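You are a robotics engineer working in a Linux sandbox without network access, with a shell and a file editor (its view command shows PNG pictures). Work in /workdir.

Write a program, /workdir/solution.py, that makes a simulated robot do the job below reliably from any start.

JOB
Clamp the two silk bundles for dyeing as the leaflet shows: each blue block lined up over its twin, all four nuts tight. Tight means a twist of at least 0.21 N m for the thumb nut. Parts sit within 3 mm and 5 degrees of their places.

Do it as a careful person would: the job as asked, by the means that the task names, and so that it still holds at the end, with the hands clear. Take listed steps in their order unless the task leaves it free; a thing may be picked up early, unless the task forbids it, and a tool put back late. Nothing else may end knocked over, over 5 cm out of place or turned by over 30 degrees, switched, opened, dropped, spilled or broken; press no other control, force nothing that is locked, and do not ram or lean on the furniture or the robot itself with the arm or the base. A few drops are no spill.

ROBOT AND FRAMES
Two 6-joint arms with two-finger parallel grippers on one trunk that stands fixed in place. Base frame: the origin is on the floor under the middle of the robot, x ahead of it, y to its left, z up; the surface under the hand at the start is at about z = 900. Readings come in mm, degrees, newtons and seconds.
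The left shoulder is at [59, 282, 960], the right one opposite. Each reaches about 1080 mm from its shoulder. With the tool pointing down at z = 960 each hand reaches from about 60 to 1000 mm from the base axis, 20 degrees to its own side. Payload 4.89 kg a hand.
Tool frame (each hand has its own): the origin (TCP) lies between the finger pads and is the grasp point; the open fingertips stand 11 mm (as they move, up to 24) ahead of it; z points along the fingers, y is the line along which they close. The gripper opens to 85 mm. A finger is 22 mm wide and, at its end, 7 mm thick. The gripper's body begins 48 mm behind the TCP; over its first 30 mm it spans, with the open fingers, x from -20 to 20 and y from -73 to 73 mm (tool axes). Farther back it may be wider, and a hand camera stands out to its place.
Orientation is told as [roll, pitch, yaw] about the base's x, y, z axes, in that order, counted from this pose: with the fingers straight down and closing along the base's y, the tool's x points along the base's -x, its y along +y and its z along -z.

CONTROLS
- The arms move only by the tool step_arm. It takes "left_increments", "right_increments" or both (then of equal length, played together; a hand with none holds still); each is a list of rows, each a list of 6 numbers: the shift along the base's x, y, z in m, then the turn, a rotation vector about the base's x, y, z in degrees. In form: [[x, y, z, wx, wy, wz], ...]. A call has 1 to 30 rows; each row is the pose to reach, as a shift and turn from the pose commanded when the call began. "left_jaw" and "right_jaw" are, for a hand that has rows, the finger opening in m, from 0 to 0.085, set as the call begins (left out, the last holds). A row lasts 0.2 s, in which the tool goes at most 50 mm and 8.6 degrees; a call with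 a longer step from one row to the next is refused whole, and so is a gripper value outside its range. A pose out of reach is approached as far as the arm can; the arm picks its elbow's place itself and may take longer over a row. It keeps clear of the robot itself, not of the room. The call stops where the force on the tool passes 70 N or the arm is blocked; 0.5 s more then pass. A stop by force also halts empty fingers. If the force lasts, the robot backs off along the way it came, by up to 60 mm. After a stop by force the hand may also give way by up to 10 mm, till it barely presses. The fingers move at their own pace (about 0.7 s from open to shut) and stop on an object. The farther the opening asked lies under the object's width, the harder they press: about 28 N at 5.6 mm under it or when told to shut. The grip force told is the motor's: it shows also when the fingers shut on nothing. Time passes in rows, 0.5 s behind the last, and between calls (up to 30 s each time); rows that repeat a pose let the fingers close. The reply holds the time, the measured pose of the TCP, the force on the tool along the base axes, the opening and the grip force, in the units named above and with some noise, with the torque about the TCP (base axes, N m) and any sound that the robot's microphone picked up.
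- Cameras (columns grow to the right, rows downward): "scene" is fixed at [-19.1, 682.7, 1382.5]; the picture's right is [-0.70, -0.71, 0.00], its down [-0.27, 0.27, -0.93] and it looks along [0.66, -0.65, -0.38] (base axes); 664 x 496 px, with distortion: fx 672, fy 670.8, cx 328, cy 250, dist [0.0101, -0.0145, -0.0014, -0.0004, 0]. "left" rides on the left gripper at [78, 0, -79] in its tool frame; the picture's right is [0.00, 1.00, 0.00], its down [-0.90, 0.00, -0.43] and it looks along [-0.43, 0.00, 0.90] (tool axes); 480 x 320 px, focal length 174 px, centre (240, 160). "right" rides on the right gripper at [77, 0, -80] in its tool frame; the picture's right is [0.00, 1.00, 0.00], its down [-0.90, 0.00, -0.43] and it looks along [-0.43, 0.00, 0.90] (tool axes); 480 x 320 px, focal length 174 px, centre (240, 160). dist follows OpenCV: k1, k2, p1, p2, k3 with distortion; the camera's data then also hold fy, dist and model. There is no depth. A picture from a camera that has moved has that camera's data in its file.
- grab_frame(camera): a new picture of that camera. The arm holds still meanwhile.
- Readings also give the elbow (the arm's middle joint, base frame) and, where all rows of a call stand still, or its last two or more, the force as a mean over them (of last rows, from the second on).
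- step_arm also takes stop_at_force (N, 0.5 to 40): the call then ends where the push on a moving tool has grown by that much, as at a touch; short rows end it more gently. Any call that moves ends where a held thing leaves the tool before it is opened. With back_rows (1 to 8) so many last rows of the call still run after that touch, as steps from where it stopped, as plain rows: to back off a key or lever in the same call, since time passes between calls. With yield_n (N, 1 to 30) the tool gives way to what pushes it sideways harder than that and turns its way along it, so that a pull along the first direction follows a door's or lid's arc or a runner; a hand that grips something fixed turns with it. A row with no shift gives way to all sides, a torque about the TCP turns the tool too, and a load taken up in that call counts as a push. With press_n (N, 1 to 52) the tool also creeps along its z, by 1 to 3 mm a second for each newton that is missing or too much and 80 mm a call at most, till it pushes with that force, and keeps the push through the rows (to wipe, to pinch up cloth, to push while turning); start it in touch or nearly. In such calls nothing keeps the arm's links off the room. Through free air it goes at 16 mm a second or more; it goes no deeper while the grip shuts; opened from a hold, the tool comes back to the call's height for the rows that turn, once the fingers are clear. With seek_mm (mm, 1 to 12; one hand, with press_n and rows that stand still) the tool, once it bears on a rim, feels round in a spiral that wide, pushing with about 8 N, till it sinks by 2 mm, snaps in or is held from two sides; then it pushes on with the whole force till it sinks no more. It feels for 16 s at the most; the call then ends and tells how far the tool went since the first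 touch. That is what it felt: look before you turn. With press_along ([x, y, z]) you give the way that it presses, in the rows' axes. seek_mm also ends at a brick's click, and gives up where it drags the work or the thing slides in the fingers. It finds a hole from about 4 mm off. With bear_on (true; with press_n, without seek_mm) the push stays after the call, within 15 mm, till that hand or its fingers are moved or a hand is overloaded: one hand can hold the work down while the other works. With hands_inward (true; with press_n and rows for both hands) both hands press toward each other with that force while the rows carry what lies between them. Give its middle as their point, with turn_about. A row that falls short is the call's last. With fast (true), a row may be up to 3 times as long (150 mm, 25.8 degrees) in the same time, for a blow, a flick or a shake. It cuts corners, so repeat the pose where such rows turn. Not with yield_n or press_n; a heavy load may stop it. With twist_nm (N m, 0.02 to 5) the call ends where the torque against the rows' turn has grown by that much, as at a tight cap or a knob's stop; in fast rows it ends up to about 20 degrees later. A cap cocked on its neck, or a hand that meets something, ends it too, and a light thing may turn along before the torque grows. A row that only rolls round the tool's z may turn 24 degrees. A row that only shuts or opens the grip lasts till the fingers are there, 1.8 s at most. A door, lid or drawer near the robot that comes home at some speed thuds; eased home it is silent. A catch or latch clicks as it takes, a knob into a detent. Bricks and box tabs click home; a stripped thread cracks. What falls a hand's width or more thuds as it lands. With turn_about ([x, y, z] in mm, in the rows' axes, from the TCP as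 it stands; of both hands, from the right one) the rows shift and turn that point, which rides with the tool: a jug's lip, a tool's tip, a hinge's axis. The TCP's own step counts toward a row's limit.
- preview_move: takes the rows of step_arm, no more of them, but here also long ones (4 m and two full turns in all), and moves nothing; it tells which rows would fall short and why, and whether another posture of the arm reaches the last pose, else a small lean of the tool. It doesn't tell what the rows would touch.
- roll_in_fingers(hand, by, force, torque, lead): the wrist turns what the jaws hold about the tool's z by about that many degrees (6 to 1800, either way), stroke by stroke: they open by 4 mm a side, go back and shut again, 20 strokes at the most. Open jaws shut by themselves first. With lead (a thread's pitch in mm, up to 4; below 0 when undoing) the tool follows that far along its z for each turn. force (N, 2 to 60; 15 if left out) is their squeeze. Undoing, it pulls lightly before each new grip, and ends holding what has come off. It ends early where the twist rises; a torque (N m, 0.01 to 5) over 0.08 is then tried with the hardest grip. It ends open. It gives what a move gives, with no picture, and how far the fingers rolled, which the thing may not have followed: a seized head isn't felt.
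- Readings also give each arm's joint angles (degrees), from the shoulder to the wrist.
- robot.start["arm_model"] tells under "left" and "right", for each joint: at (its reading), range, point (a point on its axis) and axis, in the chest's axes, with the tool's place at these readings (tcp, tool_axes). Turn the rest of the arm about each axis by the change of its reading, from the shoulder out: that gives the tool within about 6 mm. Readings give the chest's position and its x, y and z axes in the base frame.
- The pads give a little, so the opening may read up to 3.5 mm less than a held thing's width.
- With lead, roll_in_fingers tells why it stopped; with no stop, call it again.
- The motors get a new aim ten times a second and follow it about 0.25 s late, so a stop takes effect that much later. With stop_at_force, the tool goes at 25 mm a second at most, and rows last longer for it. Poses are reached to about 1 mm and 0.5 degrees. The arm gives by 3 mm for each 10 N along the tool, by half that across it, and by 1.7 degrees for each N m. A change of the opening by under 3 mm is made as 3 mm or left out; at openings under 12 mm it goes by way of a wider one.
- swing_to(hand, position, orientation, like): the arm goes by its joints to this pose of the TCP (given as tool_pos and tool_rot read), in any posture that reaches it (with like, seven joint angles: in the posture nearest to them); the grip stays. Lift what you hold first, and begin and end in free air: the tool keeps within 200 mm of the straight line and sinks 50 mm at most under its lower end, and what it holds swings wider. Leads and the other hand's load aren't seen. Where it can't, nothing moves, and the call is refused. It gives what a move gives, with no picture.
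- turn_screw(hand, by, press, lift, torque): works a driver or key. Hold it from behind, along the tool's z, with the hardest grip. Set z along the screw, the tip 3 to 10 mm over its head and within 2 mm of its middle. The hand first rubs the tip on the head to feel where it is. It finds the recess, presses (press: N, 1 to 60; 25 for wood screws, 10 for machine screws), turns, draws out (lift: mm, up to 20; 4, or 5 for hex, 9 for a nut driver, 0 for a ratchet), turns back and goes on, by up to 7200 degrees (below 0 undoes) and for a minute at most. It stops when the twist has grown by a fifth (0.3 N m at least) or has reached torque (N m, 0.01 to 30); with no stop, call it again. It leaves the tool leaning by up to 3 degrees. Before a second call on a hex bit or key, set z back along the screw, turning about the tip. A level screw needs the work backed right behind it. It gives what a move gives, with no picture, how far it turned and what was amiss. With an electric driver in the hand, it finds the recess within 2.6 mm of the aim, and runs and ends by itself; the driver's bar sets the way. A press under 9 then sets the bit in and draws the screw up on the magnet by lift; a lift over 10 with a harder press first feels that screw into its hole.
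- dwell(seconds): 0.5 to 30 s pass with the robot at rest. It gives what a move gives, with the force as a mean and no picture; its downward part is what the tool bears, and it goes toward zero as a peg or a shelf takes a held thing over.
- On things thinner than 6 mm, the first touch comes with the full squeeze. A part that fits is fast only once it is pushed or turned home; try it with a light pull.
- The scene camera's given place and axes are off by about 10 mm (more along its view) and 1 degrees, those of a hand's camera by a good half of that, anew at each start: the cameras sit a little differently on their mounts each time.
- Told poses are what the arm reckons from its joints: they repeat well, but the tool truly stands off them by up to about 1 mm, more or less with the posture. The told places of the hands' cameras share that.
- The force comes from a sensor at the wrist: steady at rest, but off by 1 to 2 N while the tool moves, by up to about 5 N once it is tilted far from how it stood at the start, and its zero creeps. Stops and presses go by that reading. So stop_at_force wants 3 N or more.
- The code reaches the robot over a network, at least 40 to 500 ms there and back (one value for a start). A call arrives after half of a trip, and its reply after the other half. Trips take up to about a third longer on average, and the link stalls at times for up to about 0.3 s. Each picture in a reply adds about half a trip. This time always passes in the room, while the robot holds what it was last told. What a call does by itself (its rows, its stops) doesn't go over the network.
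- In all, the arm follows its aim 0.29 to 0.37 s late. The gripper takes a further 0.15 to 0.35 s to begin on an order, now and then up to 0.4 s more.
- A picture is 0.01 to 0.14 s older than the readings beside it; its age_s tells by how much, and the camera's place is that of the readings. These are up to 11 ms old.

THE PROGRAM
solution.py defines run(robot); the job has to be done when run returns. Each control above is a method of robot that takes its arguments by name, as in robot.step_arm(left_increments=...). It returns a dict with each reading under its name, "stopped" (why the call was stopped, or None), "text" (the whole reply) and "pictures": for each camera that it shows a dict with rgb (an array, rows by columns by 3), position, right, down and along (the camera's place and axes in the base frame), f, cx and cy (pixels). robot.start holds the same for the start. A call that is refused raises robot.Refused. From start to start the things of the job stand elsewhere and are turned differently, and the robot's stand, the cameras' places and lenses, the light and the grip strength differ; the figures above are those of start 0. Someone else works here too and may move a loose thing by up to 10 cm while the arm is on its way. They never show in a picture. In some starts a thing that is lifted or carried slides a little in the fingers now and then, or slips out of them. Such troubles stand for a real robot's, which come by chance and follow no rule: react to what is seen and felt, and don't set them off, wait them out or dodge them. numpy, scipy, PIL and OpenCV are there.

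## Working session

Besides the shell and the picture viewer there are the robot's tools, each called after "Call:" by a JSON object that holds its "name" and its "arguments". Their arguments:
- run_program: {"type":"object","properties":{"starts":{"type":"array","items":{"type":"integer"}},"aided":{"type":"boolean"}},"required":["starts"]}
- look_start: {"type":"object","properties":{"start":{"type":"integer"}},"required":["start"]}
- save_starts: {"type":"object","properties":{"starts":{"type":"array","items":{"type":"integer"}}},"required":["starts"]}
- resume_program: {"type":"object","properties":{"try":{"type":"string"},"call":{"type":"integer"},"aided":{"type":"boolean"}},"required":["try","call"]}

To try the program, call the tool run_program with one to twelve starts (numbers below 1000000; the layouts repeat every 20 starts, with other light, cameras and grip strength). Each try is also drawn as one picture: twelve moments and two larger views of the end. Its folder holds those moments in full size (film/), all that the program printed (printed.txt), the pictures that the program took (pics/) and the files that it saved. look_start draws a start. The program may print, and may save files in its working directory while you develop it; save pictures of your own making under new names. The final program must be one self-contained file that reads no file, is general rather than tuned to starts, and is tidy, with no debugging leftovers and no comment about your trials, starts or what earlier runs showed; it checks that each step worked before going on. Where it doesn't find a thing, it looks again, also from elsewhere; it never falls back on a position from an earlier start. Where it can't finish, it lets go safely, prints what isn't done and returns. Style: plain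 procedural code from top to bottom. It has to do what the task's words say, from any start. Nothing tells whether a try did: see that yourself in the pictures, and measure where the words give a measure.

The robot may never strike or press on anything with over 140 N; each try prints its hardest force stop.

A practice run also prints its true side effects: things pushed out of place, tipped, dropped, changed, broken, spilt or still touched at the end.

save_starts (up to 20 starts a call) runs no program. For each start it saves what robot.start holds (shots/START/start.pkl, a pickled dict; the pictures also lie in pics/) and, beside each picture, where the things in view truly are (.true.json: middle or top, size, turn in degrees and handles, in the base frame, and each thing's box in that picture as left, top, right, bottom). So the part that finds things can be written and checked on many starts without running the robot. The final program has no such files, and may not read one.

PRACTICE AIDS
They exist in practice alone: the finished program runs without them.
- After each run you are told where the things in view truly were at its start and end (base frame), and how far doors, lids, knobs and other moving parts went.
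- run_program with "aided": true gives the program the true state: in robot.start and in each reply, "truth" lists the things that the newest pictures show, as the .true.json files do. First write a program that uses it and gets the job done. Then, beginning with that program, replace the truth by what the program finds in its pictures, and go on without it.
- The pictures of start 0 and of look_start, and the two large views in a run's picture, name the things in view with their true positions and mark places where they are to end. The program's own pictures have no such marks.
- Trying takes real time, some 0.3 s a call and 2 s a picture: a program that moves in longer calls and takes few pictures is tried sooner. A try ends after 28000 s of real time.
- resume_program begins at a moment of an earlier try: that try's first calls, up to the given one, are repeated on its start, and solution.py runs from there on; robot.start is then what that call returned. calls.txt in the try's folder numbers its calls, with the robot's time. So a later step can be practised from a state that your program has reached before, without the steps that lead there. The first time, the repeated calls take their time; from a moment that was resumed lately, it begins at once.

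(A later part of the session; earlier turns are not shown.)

Call:
{"name": "run_program", "arguments": {"starts": [215,216,211,210,218,224]}}

```text
start 215: the program ran to its end; ended at 1220 s after 591 calls; force stops 0; side effects: none; picture: runs/024_start215/film.png
truly, at the start (base frame, mm): dye clamp base middle [573.0, 75.0, 936.0], turned -90.0 degrees; white silk bundle middle [569.0, -155.0, 907.0], turned -104.0 degrees; round resist block middle [686.0, -143.0, 907.0], turned -135.0 degrees; clamp bar middle [688.0, 271.0, 906.0], turned 107.0 degrees; yellow silk bundle middle [579.0, 391.0, 907.0], turned -102.0 degrees; square resist block middle [518.0, 297.0, 907.0], turned 138.0 degrees; clamp bar middle [695.0, 2.0, 906.0], turned -82.0 degrees; thumb nut middle [475.0, 192.0, 908.0], turned 94.0 degrees; thumb nut middle [684.0, 159.0, 908.0], turned -156.0 degrees; thumb nut middle [481.0, 106.0, 908.0], turned -92.0 degrees; thumb nut middle [474.0, -83.0, 908.0], turned -86.0 degrees; dyeing leaflet middle [605.0, -454.0, 1033.0], turned -87.0 degrees
truly, at the end (base frame, mm): dye clamp base middle [571.0, 77.0, 936.0], turned -90.0 degrees; white silk bundle middle [572.0, 161.0, 928.0], turned -90.0 degrees; round resist block middle [572.0, 161.0, 942.0], turned -164.0 degrees; clamp bar middle [572.0, 162.0, 956.0], turned 89.0 degrees; yellow silk bundle middle [571.0, -8.0, 928.0], turned -90.0 degrees; square resist block middle [570.0, -8.0, 942.0], turned 180.0 degrees; clamp bar middle [571.0, -9.0, 956.0], turned -91.0 degrees; thumb nut middle [572.0, 212.0, 970.0], turned 77.0 degrees; thumb nut middle [571.0, 112.0, 970.0], turned 153.0 degrees; thumb nut middle [571.0, 42.0, 970.0], turned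 -102.0 degrees; thumb nut middle [570.0, -58.0, 970.0], turned -119.0 degrees; dyeing leaflet middle [605.0, -454.0, 1033.0], turned -87.0 degrees
Both bundles are clamped and all four nuts are tight.

start 216: the program ran to its end; ended at 1145 s after 570 calls; force stops 0; side effects: none; picture: runs/024_start216/film.png
truly, at the start (base frame, mm): dye clamp base middle [655.0, -30.0, 936.0], turned -90.0 degrees; white silk bundle middle [628.0, -281.0, 907.0], turned 111.0 degrees; round resist block middle [563.0, -132.0, 907.0], turned 83.0 degrees; clamp bar middle [778.0, 36.0, 906.0], turned -73.0 degrees; yellow silk bundle middle [644.0, 272.0, 907.0], turned -141.0 degrees; square resist block middle [766.0, 259.0, 907.0], turned 36.0 degrees; clamp bar middle [805.0, -115.0, 906.0], turned -93.0 degrees; thumb nut middle [800.0, 143.0, 908.0], turned 105.0 degrees; thumb nut middle [782.0, -243.0, 908.0], turned 173.0 degrees; thumb nut middle [561.0, -30.0, 908.0], turned 92.0 degrees; thumb nut middle [744.0, -174.0, 908.0], turned -179.0 degrees; dyeing leaflet middle [729.0, -550.0, 1033.0], turned -90.0 degrees
truly, at the end (base frame, mm): dye clamp base middle [651.0, -30.0, 936.0], turned -90.0 degrees; white silk bundle middle [650.0, 54.0, 928.0], turned 89.0 degrees; round resist block middle [651.0, 55.0, 942.0], turned 23.0 degrees; clamp bar middle [650.0, 55.0, 956.0], turned -90.0 degrees; yellow silk bundle middle [652.0, -115.0, 928.0], turned -89.0 degrees; square resist block middle [651.0, -116.0, 942.0], turned 90.0 degrees; clamp bar middle [651.0, -115.0, 956.0], turned -90.0 degrees; thumb nut middle [650.0, 105.0, 970.0], turned 70.0 degrees; thumb nut middle [651.0, 5.0, 970.0], turned -157.0 degrees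; thumb nut middle [652.0, -165.0, 970.0], turned 59.0 degrees; thumb nut middle [651.0, -65.0, 970.0], turned 165.0 degrees; dyeing leaflet middle [729.0, -550.0, 1033.0], turned -90.0 degrees; orange city block middle [627.0, 715.0, 912.0], turned -10.0 degrees
Both bundles are clamped and all four nuts are tight.

start 211: the program ran to its end; ended at 1280 s after 620 calls; force stops 0; side effects: none; picture: runs/024_start211/film.png
truly, at the start (base frame, mm): dye clamp base middle [711.0, 18.0, 936.0], turned -85.0 degrees; white silk bundle middle [696.0, -222.0, 907.0], turned 10.0 degrees; round resist block middle [840.0, -276.0, 907.0], turned 1.0 degrees; clamp bar middle [825.0, 52.0, 906.0], turned -99.0 degrees; yellow silk bundle middle [680.0, 263.0, 907.0], turned 60.0 degrees; square resist block middle [835.0, 172.0, 907.0], turned 52.0 degrees; clamp bar middle [826.0, -101.0, 906.0], turned 81.0 degrees; thumb nut middle [832.0, 280.0, 908.0], turned -80.0 degrees; thumb nut middle [613.0, 92.0, 908.0], turned -112.0 degrees; thumb nut middle [619.0, -200.0, 908.0], turned -131.0 degrees; thumb nut middle [832.0, -211.0, 908.0], turned 94.0 degrees; dyeing leaflet middle [776.0, -541.0, 1033.0], turned -90.0 degrees
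truly, at the end (base frame, mm): dye clamp base middle [709.0, 17.0, 936.0], turned -85.0 degrees; white silk bundle middle [703.0, 102.0, 928.0], turned -85.0 degrees; round resist block middle [702.0, 102.0, 942.0], turned 156.0 degrees; clamp bar middle [702.0, 102.0, 956.0], turned -86.0 degrees; yellow silk bundle middle [716.0, -67.0, 928.0], turned -85.0 degrees; square resist block middle [716.0, -66.0, 942.0], turned 95.0 degrees; clamp bar middle [716.0, -67.0, 956.0], turned 96.0 degrees; thumb nut middle [697.0, 152.0, 970.0], turned -95.0 degrees; thumb nut middle [706.0, 52.0, 970.0], turned -142.0 degrees; thumb nut middle [712.0, -18.0, 970.0], turned -155.0 degrees; thumb nut middle [721.0, -117.0, 970.0], turned 93.0 degrees; dyeing leaflet middle [776.0, -541.0, 1033.0], turned -90.0 degrees
Both bundles are clamped and all four nuts are tight.

start 210: the program ran to its end; ended at 346 s after 206 calls; force stops 0; side effects: none; picture: runs/024_start210/film.png
truly, at the start (base frame, mm): dye clamp base middle [573.0, -68.0, 936.0], turned -86.0 degrees; white silk bundle middle [565.0, -324.0, 907.0], turned 4.0 degrees; round resist block middle [705.0, -330.0, 907.0], turned -70.0 degrees; clamp bar middle [751.0, -44.0, 906.0], turned -94.0 degrees; yellow silk bundle middle [592.0, 254.0, 907.0], turned 116.0 degrees; square resist block middle [718.0, 174.0, 907.0], turned -33.0 degrees; clamp bar middle [759.0, -213.0, 906.0], turned 92.0 degrees; thumb nut middle [680.0, -37.0, 908.0], turned -51.0 degrees; thumb nut middle [688.0, -105.0, 908.0], turned 176.0 degrees; thumb nut middle [680.0, -164.0, 908.0], turned -56.0 degrees; thumb nut middle [706.0, -257.0, 908.0], turned -81.0 degrees; dyeing leaflet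 middle [646.0, -586.0, 1033.0], turned -89.0 degrees
truly, at the end (base frame, mm): dye clamp base middle [573.0, -68.0, 936.0], turned -86.0 degrees; white silk bundle middle [569.0, 17.0, 928.0], turned -87.0 degrees; round resist block middle [705.0, -330.0, 907.0], turned -70.0 degrees; clamp bar middle [751.0, -44.0, 906.0], turned -94.0 degrees; yellow silk bundle middle [711.0, -167.0, 919.0], turned -119.0 degrees; square resist block middle [718.0, 174.0, 907.0], turned -33.0 degrees; clamp bar middle [762.0, -213.0, 906.0], turned 88.0 degrees; thumb nut middle [680.0, -37.0, 908.0], turned -51.0 degrees; thumb nut middle [688.0, -105.0, 908.0], turned 176.0 degrees; thumb nut middle [694.0, -178.0, 910.0], turned -45.0 degrees; thumb nut middle [706.0, -257.0, 908.0], turned -81.0 degrees; orange city block middle [577.0, 665.0, 912.0], turned -10.0 degrees
Stopped: no yellow is to be found.
Not done: yellow at +85 mm, round at -85 mm, square at +85 mm, bar at -85 mm, bar at +85 mm, nut at -135 mm, nut at -35 mm, nut at +35 mm, nut at +135 mm, tightening at the round block, tightening at the square block.

start 218: the program ran to its end; ended at 1401 s after 609 calls; force stops 0; side effects: none; picture: runs/024_start218/film.png
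truly, at the start (base frame, mm): dye clamp base middle [655.0, 70.0, 936.0], turned -90.0 degrees; white silk bundle middle [645.0, -161.0, 907.0], turned 27.0 degrees; round resist block middle [795.0, -173.0, 907.0], turned -78.0 degrees; clamp bar middle [794.0, 176.0, 906.0], turned -83.0 degrees; yellow silk bundle middle [702.0, 294.0, 907.0], turned 23.0 degrees; square resist block middle [696.0, 451.0, 907.0], turned 99.0 degrees; clamp bar middle [751.0, -39.0, 906.0], turned 87.0 degrees; thumb nut middle [564.0, 236.0, 908.0], turned 33.0 degrees; thumb nut middle [740.0, 219.0, 908.0], turned 104.0 degrees; thumb nut middle [568.0, -62.0, 908.0], turned -54.0 degrees; thumb nut middle [552.0, 139.0, 908.0], turned 117.0 degrees
truly, at the end (base frame, mm): dye clamp base middle [652.0, 69.0, 936.0], turned -90.0 degrees; white silk bundle middle [651.0, 153.0, 928.0], turned -91.0 degrees; round resist block middle [652.0, 153.0, 942.0], turned -94.0 degrees; clamp bar middle [651.0, 153.0, 956.0], turned -90.0 degrees; yellow silk bundle middle [653.0, -16.0, 928.0], turned 90.0 degrees; square resist block middle [651.0, -16.0, 942.0], turned 90.0 degrees; clamp bar middle [652.0, -16.0, 956.0], turned -90.0 degrees; thumb nut middle [652.0, 204.0, 970.0], turned 5.0 degrees; thumb nut middle [652.0, 104.0, 970.0], turned 87.0 degrees; thumb nut middle [651.0, -66.0, 970.0], turned -105.0 degrees; thumb nut middle [652.0, 34.0, 970.0], turned 101.0 degrees; dyeing leaflet middle [687.0, -430.0, 1033.0], turned -90.0 degrees
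Both bundles are clamped and all four nuts are tight.

start 224: the program ran to its end; ended at 826 s after 512 calls; force stops 0; side effects: none; picture: runs/024_start224/film.png
truly, at the start (base frame, mm): dye clamp base middle [655.0, -30.0, 936.0], turned -90.0 degrees; white silk bundle middle [637.0, -249.0, 907.0], turned -143.0 degrees; round resist block middle [744.0, -301.0, 907.0], turned 92.0 degrees; clamp bar middle [767.0, 38.0, 906.0], turned -64.0 degrees; yellow silk bundle middle [622.0, 196.0, 907.0], turned -26.0 degrees; square resist block middle [734.0, 212.0, 907.0], turned 11.0 degrees; clamp bar middle [783.0, -130.0, 906.0], turned -106.0 degrees; thumb nut middle [604.0, 328.0, 908.0], turned -68.0 degrees; thumb nut middle [565.0, 69.0, 908.0], turned -26.0 degrees; thumb nut middle [780.0, -236.0, 908.0], turned 54.0 degrees; thumb nut middle [585.0, -333.0, 908.0], turned 75.0 degrees; dyeing leaflet middle [729.0, -550.0, 1033.0], turned -90.0 degrees
truly, at the end (base frame, mm): dye clamp base middle [654.0, -30.0, 936.0], turned -90.0 degrees; white silk bundle middle [654.0, 54.0, 928.0], turned 89.0 degrees; round resist block middle [653.0, 54.0, 942.0], turned 107.0 degrees; clamp bar middle [654.0, 54.0, 956.0], turned -90.0 degrees; yellow silk bundle middle [654.0, -115.0, 928.0], turned 90.0 degrees; square resist block middle [654.0, -115.0, 942.0], turned 90.0 degrees; clamp bar middle [654.0, -115.0, 956.0], turned -90.0 degrees; thumb nut middle [654.0, 105.0, 976.0], turned -103.0 degrees; thumb nut middle [565.0, 69.0, 908.0], turned -26.0 degrees; thumb nut middle [654.0, -65.0, 976.0], turned 50.0 degrees; thumb nut middle [654.0, 5.0, 976.0], turned 83.0 degrees; dyeing leaflet middle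 [729.0, -550.0, 1033.0], turned -90.0 degrees
Stopped: the nut doesn't come to sit on its place.
Not done: nut at +135 mm, tightening at the round block, tightening at the square block.
```

```bash
cd /workdir && tail -n 90 runs/024_start224/log.txt | cut -c1-200
```

```text
[ 612  660] plan_move [nut@(564.7 68.3 900.0) y-0.0 t0.0] (135.0 0.0 67.6) y-0.0 t0.0 -> plan(nut ('right', False, 0, 0) cost -1 tgt (653.9 -165.1 967.6) y-15.1 t0.0 ) 
[ 616  663] look 104 right (564.2 68.9 1024.6) y29.9 t0.4 w 44.7
[ 616  663] refit_part right nut@(564.7 68.3 900.0) y-0.0 t0.0 -> False 
[ 616  663] pick plan(nut ('right', False, 0, 0) cost -1 tgt (653.9 -165.1 967.6) y-15.1 t0.0 ) -> False 
[ 624  669] look 105 left (674.8 260.4 1214.4) y-0.0 t0.1 w 85.3
[ 626  671] look 106 left (614.7 100.6 1149.7) y-0.0 t0.1 w 85.3
[ 628  673] look 107 left (724.7 120.5 1109.3) y-0.0 t0.1 w 85.3
[ 635  678] look 108 right (673.5 -319.9 1214.5) y0.1 t0.1 w 84.8
[ 638  680] look 109 right (613.5 -159.7 1150.3) y-0.0 t0.1 w 84.8
[ 640  682] look 110 right (723.4 -180.2 1110.0) y-0.0 t0.1 w 84.8
[ 640  682] map_parts [v105 v106 v107 v108] -> [] nu(565 68 900)
[ 640  682] find_parts -> [v105 v106 v107 v108] 
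[ 640  682] plan_move [nut@(564.8 68.3 900.0) y-0.0 t0.0] (135.0 0.0 67.6) y-0.0 t0.0 -> plan(nut ('right', False, 0, 0) cost -1 tgt (653.9 -165.1 967.6) y-15.1 t0.0 ) 
[ 644  685] look 111 right (564.9 68.5 1025.0) y30.2 t0.3 w 44.7
[ 644  685] refit_part right nut@(565.1 68.3 900.0) y-0.0 t0.0 -> True 
[ 646  687] look 112 right (564.9 68.4 956.4) y30.2 t0.0 w 44.7
[ 646  687] refit_part right nut@(565.1 68.3 900.0) y-0.0 t0.0 -> False 
[ 649  689] pick plan(nut ('right', False, 0, 0) cost -1 tgt (653.9 -165.1 967.6) y-15.1 t0.0 ) -> False 
[ 656  694] look 113 left (674.7 260.3 1214.0) y-0.0 t0.2 w 85.3
[ 659  696] look 114 left (614.6 101.0 1149.9) y-0.0 t0.1 w 85.3
[ 661  698] look 115 left (724.4 120.5 1109.2) y0.0 t0.1 w 85.3
[ 668  703] look 116 right (673.9 -320.0 1215.1) y0.1 t0.1 w 84.8
[ 671  705] look 117 right (613.9 -159.1 1149.5) y0.1 t0.1 w 84.8
[ 673  706] look 118 right (724.1 -180.3 1109.6) y0.1 t0.1 w 84.8
[ 673  707] map_parts [v113 v114 v115 v116] -> [] nu(565 68 900)
[ 673  707] find_parts -> [v113 v114 v115 v116] 
[ 673  707] plan_move [nut@(564.9 68.1 900.0) y-0.0 t0.0] (135.0 0.0 67.6) y-0.0 t0.0 -> plan(nut ('right', False, 0, 0) cost -1 tgt (653.9 -165.1 967.6) y-15.1 t0.0 ) 
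[ 677  710] look 119 right (564.1 68.3 1024.7) y30.3 t0.1 w 44.7
[ 677  710] refit_part right nut@(564.9 68.1 900.0) y-0.0 t0.0 -> False 
[ 677  710] pick plan(nut ('right', False, 0, 0) cost -1 tgt (653.9 -165.1 967.6) y-15.1 t0.0 ) -> False 
[ 685  715] look 120 left (675.1 260.4 1214.5) y-0.0 t0.1 w 85.3
[ 688  717] look 121 left (614.6 100.0 1150.0) y-0.0 t0.1 w 85.3
[ 690  719] look 122 left (724.5 120.7 1109.6) y-0.0 t0.0 w 85.3
[ 697  724] look 123 right (673.6 -319.4 1214.6) y-0.0 t0.1 w 84.8
[ 700  726] look 124 right (613.8 -159.9 1150.4) y-0.0 t0.1 w 84.8
[ 702  727] look 125 right (724.1 -179.8 1109.4) y-0.0 t0.1 w 84.8
[ 702  728] map_parts [v120 v121 v122 v123] -> [] nu(565 68 900)
[ 702  728] find_parts -> [v120 v121 v122 v123] 
[ 702  728] plan_move [nut@(564.7 68.2 900.0) y-0.0 t0.0] (135.0 0.0 67.6) y-0.0 t0.0 -> plan(nut ('right', False, 0, 0) cost -1 tgt (653.9 -165.1 967.6) y-15.1 t0.0 ) 
[ 706  731] look 126 right (564.6 68.6 1025.2) y30.1 t0.4 w 44.7
[ 706  731] refit_part right nut@(564.7 68.2 900.0) y-0.0 t0.0 -> False 
[ 706  731] pick plan(nut ('right', False, 0, 0) cost -1 tgt (653.9 -165.1 967.6) y-15.1 t0.0 ) -> False 
[ 714  736] look 127 left (674.8 260.0 1214.4) y0.1 t0.1 w 85.3
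[ 716  738] look 128 left (615.0 100.5 1149.2) y0.1 t0.1 w 85.3
[ 718  740] look 129 left (723.8 119.8 1110.7) y0.1 t0.1 w 85.3
[ 725  746] look 130 right (674.2 -319.5 1215.0) y-0.0 t0.1 w 84.8
[ 728  748] look 131 right (614.1 -159.9 1149.7) y-0.0 t0.2 w 84.8
[ 730  750] look 132 right (723.6 -180.0 1109.7) y-0.0 t0.0 w 84.8
[ 730  750] map_parts [v127 v128 v129 v130] -> [] nu(565 68 900)
[ 730  750] find_parts -> [v127 v128 v129 v130] 
[ 730  750] plan_move [nut@(564.9 68.3 900.0) y-0.0 t0.0] (135.0 0.0 67.6) y-0.0 t0.0 -> plan(nut ('right', False, 0, 0) cost -1 tgt (653.9 -165.1 967.6) y-15.1 t0.0 ) 
[ 734  753] look 133 right (564.7 69.2 1024.6) y30.1 t0.4 w 44.7
[ 734  753] refit_part right nut@(564.9 68.3 900.0) y-0.0 t0.0 -> False 
[ 734  753] pick plan(nut ('right', False, 0, 0) cost -1 tgt (653.9 -165.1 967.6) y-15.1 t0.0 ) -> False 
[ 742  759] look 134 left (673.6 259.5 1215.8) y-0.1 t0.2 w 85.3
[ 744  760] look 135 left (613.9 99.7 1151.2) y-0.1 t0.2 w 85.3
[ 746  762] look 136 left (723.5 120.3 1110.5) y-0.1 t0.2 w 85.3
[ 753  767] look 137 right (673.7 -319.2 1214.3) y0.1 t0.0 w 84.8
[ 756  769] look 138 right (614.0 -159.7 1149.6) y0.1 t0.1 w 84.8
[ 758  771] look 139 right (724.4 -180.0 1109.4) y0.1 t0.0 w 84.8
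[ 758  771] map_parts [v134 v135 v136 v137] -> [] nu(565 68 900)
[ 758  771] find_parts -> [v134 v135 v136 v137] 
[ 758  772] plan_move [nut@(565.0 68.1 900.0) y-0.0 t0.0] (135.0 0.0 67.6) y-0.0 t0.0 -> plan(nut ('right', False, 0, 0) cost -1 tgt (653.9 -165.1 967.6) y-15.1 t0.0 ) 
[ 762  776] look 140 right (564.8 68.8 1024.7) y30.0 t0.1 w 44.7
[ 762  776] refit_part right nut@(565.0 68.3 900.0) y-0.0 t0.0 -> True 
[ 764  777] look 141 right (564.7 68.5 956.5) y30.0 t0.1 w 44.5
[ 764  777] refit_part right nut@(565.0 68.3 900.0) y-0.0 t0.0 -> False 
[ 767  780] pick plan(nut ('right', False, 0, 0) cost -1 tgt (653.9 -165.1 967.6) y-15.1 t0.0 ) -> False 
[ 775  786] look 142 left (674.1 259.3 1215.5) y-0.0 t0.0 w 85.3
[ 777  788] look 143 left (613.7 99.8 1150.7) y0.1 t0.0 w 85.3
[ 779  790] look 144 left (724.2 120.1 1110.7) y0.1 t0.1 w 85.3
[ 786  795] look 145 right (674.0 -319.4 1214.6) y0.2 t0.1 w 85.3
[ 789  797] look 146 right (614.0 -159.7 1149.9) y0.2 t0.1 w 85.3
[ 791  799] look 147 right (724.1 -179.8 1109.9) y0.2 t0.1 w 85.3
[ 791  799] map_parts [v142 v143 v144 v145] -> [] nu(565 68 900)
[ 791  799] find_parts -> [v142 v143 v144 v145] 
[ 791  800] plan_move [nut@(564.9 68.3 900.0) y-0.0 t0.0] (135.0 0.0 67.6) y-0.0 t0.0 -> plan(nut ('right', False, 0, 0) cost -1 tgt (653.9 -165.1 967.6) y-15.1 t0.0 ) 
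[ 795  803] look 148 right (564.6 68.9 1024.7) y30.2 t0.2 w 43.9
[ 795  803] refit_part right nut@(564.9 68.3 900.0) y-0.0 t0.0 -> False 
[ 795  803] pick plan(nut ('right', False, 0, 0) cost -1 tgt (653.9 -165.1 967.6) y-15.1 t0.0 ) -> False 
[ 803  809] look 149 left (673.8 259.6 1215.7) y-0.2 t0.2 w 85.3
[ 805  812] look 150 left (613.9 99.4 1150.3) y-0.2 t0.2 w 85.3
[ 808  814] look 151 left (723.7 119.6 1110.3) y-0.2 t0.2 w 85.3
[ 815  819] look 152 right (673.7 -319.3 1214.8) y0.2 t0.0 w 85.3
[ 817  821] look 153 right (613.7 -159.6 1149.8) y0.2 t0.1 w 85.3
[ 820  823] look 154 right (724.2 -179.8 1109.6) y0.2 t0.1 w 85.3
[ 820  824] map_parts [v149 v150 v151 v152] -> [] nu(565 68 900)
[ 820  824] find_parts -> [v149 v150 v151 v152] 
[ 820  824] install RAISED RuntimeError("the nut doesn't come to sit on its place")
[ 826  828] END
```

```bash
cd /workdir && cut -c1-200 runs/024_start210/log.txt | tail -n 70; cat hooks.py | head -80
```

```text
[ 166  172] pick plan(white ('left', False, 0, 0) cost 3 tgt (567.1 16.6 921.0) y-86.3 t0.0 ) -> True 
[ 171  177] look 34 left (567.1 15.9 1024.9) y-86.4 t0.1 w 56.0
[ 171  177] fit_in_hand v34 white (-2.3 0.2 24.4) y0.5 t0.8 -> [(-2.1 0.2 24.2) y0.4 t0.8 0.67] 
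[ 171  177] check_load left v34 -> True in_hand [ 0.52  0.   22.93] seen-first [ 0.25  0.02 -0.22] (567.7 16.5 1001.8) y-86.3 t0.1 | 
[ 171  177] fit_base v34 -> True (572.7 -68.1 900.0) y-86.3 t0.0 
[ 172  179] look 35 left (566.8 16.3 964.0) y-86.3 t0.1 w 56.0
[ 172  179] fit_in_hand v35 white (-2.1 0.2 24.2) y0.4 t0.8 -> [(-3.1 0.4 24.8) y0.4 t0.9 0.57] 
[ 172  179] check_load left v35 -> True in_hand [ 0.52  0.   22.22] seen-first [-0.75  0.2   0.43] (567.8 16.9 941.3) y-86.3 t0.2 | 
[ 172  179] fit_base v35 -> True (572.8 -67.9 900.0) y-86.3 t0.0 
[ 178  184] creep left (567.4 16.4 958.2) y-86.3 t0.0 -> None err [-0.46 -0.33 -0.22] yaw 0.12
[ 180  186]    play left 10 {'stop_at_force': 4.0} (568.1 16.2 944.2) y-86.4 t0.1 F [1.1, -0.1, 0.8] T [0.0, 0.1, 0.0] w 56.0 ["stopped in row 9 (left hand): the force on the tool changed by as much a
[ 180  186] load_level left -> 921.98 
[ 185  190] place plan(white ('left', False, 0, 0) cost 3 tgt (567.1 16.6 921.0) y-86.3 t0.0 ) -> True 
[ 185  190] look 36 left (567.7 16.4 1024.9) y-86.4 t0.1 w 70.0
[ 185  190] fit_base v36 -> True (572.7 -68.2 900.0) y-86.3 t0.0 
[ 185  190] sits_right left white@(568.8 15.9 921.0) y-86.7 t0.0 (-85.0 0.0 21.0) y0.0 t0.0 -> True (0.8 1.5 0.0) y-0.4 t0.0 
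[ 185  190] install white (-85.0 0.0 21.0) y-0.0 t0.0 -> None 
[ 185  190] plan_move [yellow@(591.5 253.7 900.0) y115.9 t0.0] (85.0 0.0 21.0) y-0.0 t0.0 -> plan(yellow ('left', False, 0, 0) cost 5 tgt (578.2 -153.1 921.0) y-86.3 t0.0 ) 
[ 187  193] look 37 left (591.1 254.1 1024.8) y-63.7 t0.2 w 70.0
[ 187  193] refit_part left yellow@(591.8 253.0 900.0) y115.8 t0.0 -> True 
[ 189  194] look 38 left (591.2 253.4 952.5) y-63.7 t0.1 w 70.0
[ 189  194] refit_part left yellow@(591.9 253.6 900.0) y115.8 t0.0 -> True 
[ 193  197]    play left 10 {'stop_at_force': 5} (590.9 253.9 922.5) y-63.7 t0.2 F [0.9, -0.7, -0.5] T [0.09, 0.1, 0.0] w 70.0 []
[ 197  202] look 39 left (591.5 253.6 922.8) y-63.7 t0.1 w 56.0
[ 197  202] fit_in_hand v39 yellow (1.0 0.0 22.4) y180.0 t0.0 -> [(-1.9 -0.6 24.1) y-179.7 t0.4 0.67] 
[ 197  202] pick plan(yellow ('left', False, 0, 0) cost 5 tgt (578.2 -153.1 921.0) y-86.3 t0.0 ) -> True 
[ 205  212]    play left 21 {} (578.2 -133.4 1024.5) y86.8 t0.3 F [1.3, -0.8, -0.3] T [0.11, 0.19, -0.01] w 50.4 ['stopped in row 21 (left hand): the held thing left the tool; the commanded pose is no
[ 205  212] place plan(yellow ('left', False, 0, 0) cost 5 tgt (578.2 -153.1 921.0) y-86.3 t0.0 ) -> False 
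[ 213  220] look 40 left (592.7 221.6 1214.9) y0.1 t0.2 w 85.1
[ 215  222] look 41 left (532.6 61.9 1149.9) y0.2 t0.1 w 85.1
[ 217  224] look 42 left (643.0 81.4 1110.0) y0.2 t0.1 w 85.1
[ 223  228] look 43 right (593.0 -358.0 1215.2) y-0.2 t0.3 w 84.0
[ 225  230] look 44 right (533.3 -197.8 1150.3) y-0.2 t0.3 w 84.0
[ 227  232] look 45 right (642.8 -218.0 1110.4) y-0.1 t0.3 w 84.0
[ 227  236] map_parts [v40 v41 v42 v43] -> [yellow nut] ro(705 -330 900) sq(718 174 900) ba(751 -44 900) ba(762 -214 900) nu(680 -37 900) nu(688 -105 900) nu(706 -257 900)
[ 236  243] look 46 left (452.1 261.5 1214.9) y0.1 t0.3 w 85.1
[ 239  245] look 47 left (723.1 261.7 1215.0) y0.1 t0.3 w 85.1
[ 242  248] look 48 left (712.3 -8.7 1149.8) y-20.1 t0.1 w 85.1
[ 244  250] look 49 left (462.4 -28.0 1149.7) y-0.1 t0.2 w 85.1
[ 248  254] look 50 left (572.8 -7.8 1130.3) y89.8 t0.2 w 85.1
[ 248  257] map_parts [v40 v41 v42 v43] -> [yellow nut] ro(705 -330 900) sq(718 174 900) ba(752 -45 900) ba(762 -214 900) nu(680 -37 900) nu(688 -105 900) nu(706 -257 900)
[ 258  264] look 51 right (452.7 -398.1 1215.4) y-0.2 t0.2 w 84.0
[ 260  266] look 52 right (722.5 -397.7 1214.6) y-0.2 t0.2 w 84.0
[ 263  268] look 53 right (732.5 -128.0 1149.7) y19.6 t0.1 w 84.0
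[ 266  270] look 54 right (462.9 -108.1 1149.8) y-0.3 t0.2 w 84.0
[ 269  274] look 55 right (572.9 -128.3 1130.5) y-90.0 t0.2 w 84.0
[ 269  277] map_parts [v40 v41 v42 v43] -> [yellow nut] ro(705 -330 900) sq(718 174 900) ba(751 -44 900) ba(762 -213 900) nu(680 -37 900) nu(688 -105 900) nu(706 -257 900)
[ 269  277] find_parts -> [v40 v41 v42 v43] 
[ 279  285] look 56 left (592.5 221.9 1214.2) y-0.1 t0.3 w 85.1
[ 282  287] look 57 left (532.7 61.6 1150.1) y-0.0 t0.3 w 85.1
[ 284  288] look 58 left (642.4 82.0 1109.9) y-0.0 t0.1 w 85.1
[ 290  293] look 59 right (593.2 -357.9 1215.1) y-0.3 t0.2 w 84.0
[ 292  295] look 60 right (533.1 -197.9 1150.1) y-0.3 t0.1 w 84.0
[ 294  296] look 61 right (643.3 -217.5 1110.2) y-0.3 t0.2 w 84.0
[ 294  299] map_parts [v56 v57 v58 v59] -> [yellow nut] ro(705 -330 900) sq(719 174 900) ba(751 -45 900) ba(762 -214 900) nu(680 -37 900) nu(688 -105 900) nu(706 -257 900)
[ 302  305] look 62 left (452.5 261.4 1215.5) y0.3 t0.3 w 85.1
[ 305  308] look 63 left (722.4 261.7 1214.7) y0.3 t0.3 w 85.1
[ 308  310] look 64 left (712.4 -8.2 1150.2) y-19.9 t0.2 w 85.1
[ 310  312] look 65 left (462.6 -27.7 1149.9) y-0.0 t0.3 w 85.1
[ 314  315] look 66 left (572.9 -7.8 1130.5) y90.1 t0.1 w 85.1
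[ 314  319] map_parts [v56 v57 v58 v59] -> [yellow nut] ro(705 -330 900) sq(718 174 900) ba(752 -45 900) ba(762 -214 900) nu(680 -37 900) nu(689 -105 900) nu(706 -257 900)
[ 324  326] look 67 right (452.7 -397.5 1215.1) y-0.1 t0.1 w 84.0
[ 327  328] look 68 right (722.6 -397.8 1214.6) y-0.2 t0.2 w 84.0
[ 330  331] look 69 right (732.9 -127.7 1149.7) y19.8 t0.2 w 84.0
[ 332  333] look 70 right (462.7 -108.3 1149.8) y-0.2 t0.4 w 84.0
[ 336  336] look 71 right (573.0 -128.1 1130.5) y-90.3 t0.2 w 84.0
[ 336  340] map_parts [v56 v57 v58 v59] -> [yellow nut] ro(705 -331 900) sq(718 174 900) ba(751 -44 900) ba(762 -214 900) nu(680 -37 900) nu(688 -105 900) nu(706 -257 900)
[ 336  340] find_parts -> [v56 v57 v58 v59] 
[ 336  340] install RAISED RuntimeError('no yellow is to be found')
[ 346  347] END


# ======== development hooks
import pickle, time
np.set_printoptions(precision=2, suppress=True, linewidth=200)
DEV = dict(n=0, t0=time.time(), verbose=True)
def ps(p): return 'None' if p is None else '(%.1f %.1f %.1f) y%.1f t%.1f' % (*p[:3, 3], yaw_of(p), tilt_of(p))
LOG = open('log.txt', 'w')
def log(*a): print('[%4.0f %4.0f]' % (state['reply']['time'], time.time() - DEV['t0']), *a, file=LOG, flush=True)
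def look(hand):
    r = state["robot"].grab_frame(camera=hand)
    picture = r["pictures"][hand]
    DEV['truth'] = r.get('truth')
    view = make_view(hand, picture, reading(hand, "width"))
    keep = {k: v for k, v in state.items() if k not in ('robot', 'reply', 'surfaces', 'views')}
    pic = dict(picture); pic['rgb'] = cv2.imencode('.png', picture['rgb'])[1]
    pickle.dump((hand, pic, reading(hand, "width"), r.get('truth'), keep), open('v%03d.pkl' % DEV['n'], 'wb'))
    view['n'] = DEV['n']
    log('look', DEV['n'], hand, ps(measured(hand)), 'w', reading(hand, 'width'))
    DEV['n'] += 1
    return view
def short(x):
    if isinstance(x, dict) and 'target' in x and 'style' not in x: return 'aside(%s)' % ps(x['target'])
    if isinstance(x, np.ndarray): return ps(x) if x.shape == (4, 4) else str(x) if x.size < 8 else '..'
    if isinstance(x, dict):
        if 'image' in x: return 'v%s' % x.get('n')
        if 'style' in x: return 'plan(%s %s cost %.0f tgt %s %s)' % (x['part']['kind'], x['style'], x['cost'], ps(x['target']), 'relay' if x['seat'] is None else '')
        if 'kind' in x: return '%s@%s' % (x['kind'], ps(x.get('pose')))
        return '{}'
    if isinstance(x, (list, tuple)): return '[' + ' '.join(short(e) for e in x[:4]) + ']'
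    if isinstance(x, (float, np.floating)): return '%.2f' % x
    return str(x)
def true_of(kind, near):
    T = [t for t in DEV.get('truth') or [] if kind in t['name'].split() and 'city' not in t['name']]
    if not T or near is None: return ''
    t = min(T, key=lambda t: np.linalg.norm(np.array(t['centre'][:2]) - near[:2, 3]))
    return 'TRUE %s y%d t%d' % ([int(c) for c in t['centre']], t['yaw'], t['tilt'])
def traced(name, extra=None):
    f = globals()[name]
    def g(*a, **k):
        try: r = f(*a, **k)
        except Exception as e:
            log(name, 'RAISED', repr(e)); raise
        log(name, *[short(e) for e in a], '->', short(r), extra(*a) if extra else '')
        return r
    globals()[name] = g
def _mount(hand):
    M = state['mount'][hand]; return '%s %s %s' % (ps(state['base']), M[:3, 3], Rotation.from_matrix(M[:3, :3]).as_rotvec(degrees=True))
def _load(hand, view):
    p = state['held'][hand]
    return 'in_hand %s seen-first %s %s | %s' % (p['in_hand'][:3, 3], p['seen'][:3, 3] - p['first_seen'][:3, 3], ps(tool_of(view) @ p['in_hand']), true_of(p['kind'], tool_of(view)))
traced('calibrate', _mount); traced('spot_leaflet'); traced('plan_move'); traced('plan_slide'); traced('pick'); traced('place')
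traced('map_parts', lambda v: ' '.join('%s(%.0f %.0f %.0f)' % (p['kind'][:2], *p['pose'][:3, 3]) for p in state['parts'] if p.get('pose') is not None))
traced('refit_part', lambda h, p: true_of(p['kind'], p['pose'])); traced('check_load', _load); traced('fit_in_hand')
traced('fit_base', lambda v: ps(state['base']) + ' ' + true_of('base', state['base'])); traced('find_base_again')
traced('put_on_studs'); traced('load_level'); traced('sits_right', lambda h, p, s: ps(inverse(state['base'] @ s) @ p['pose']) + ' ' + true_of(p['kind'], p['pose']))
traced('gap_under'); traced('run_down'); traced('tighten', lambda *a: ''); traced('hold_base'); traced('install'); traced('clamp')
_play = play
def play(hand, rows, jaw=None, **o):
    r = _play(hand, rows, jaw, **o)
    if o or not r:
        x = state['reply']
        notes = [l for l in x['text'].split('\n') if not l.startswith(('time', 'left_', 'right_', 'chest', 'left joints', 'right joints'))]
        log('   play', hand, len(rows), o, ps(measured(hand)), 'F', reading(hand, 'wrist_force'), 'T', reading(hand, 'torque'), 'w', reading(hand, 'width'), notes)
    return r
_run = run
def run(robot):
    roll = robot.roll_in_fingers
    class R:
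        def __getattr__(self, n): return getattr(robot, n)
        def roll_in_fingers(self, **k):
            x = roll(**k); h = k['hand']
            log('   roll', k, x[h + '_tool_pos'], x[h + '_tool_rot'], 'T', x[h + '_torque'], [(q, x[q]) for q in x if not q.startswith(('left', 'right', 'chest', 'text', 'pict', 'time', 'truth'))])
            return x
    _run(R()); log('END')
traced('creep', lambda h, g: 'err %s yaw %.2f' % ((measured(h) - g)[:3, 3], yaw_of(inverse(g) @ measured(h))))
traced('slide_clear'); traced('find_parts')
traced('start_nut'); traced('plan_aside')
_tighten = tighten
def tighten(hand, stud, torque):
```

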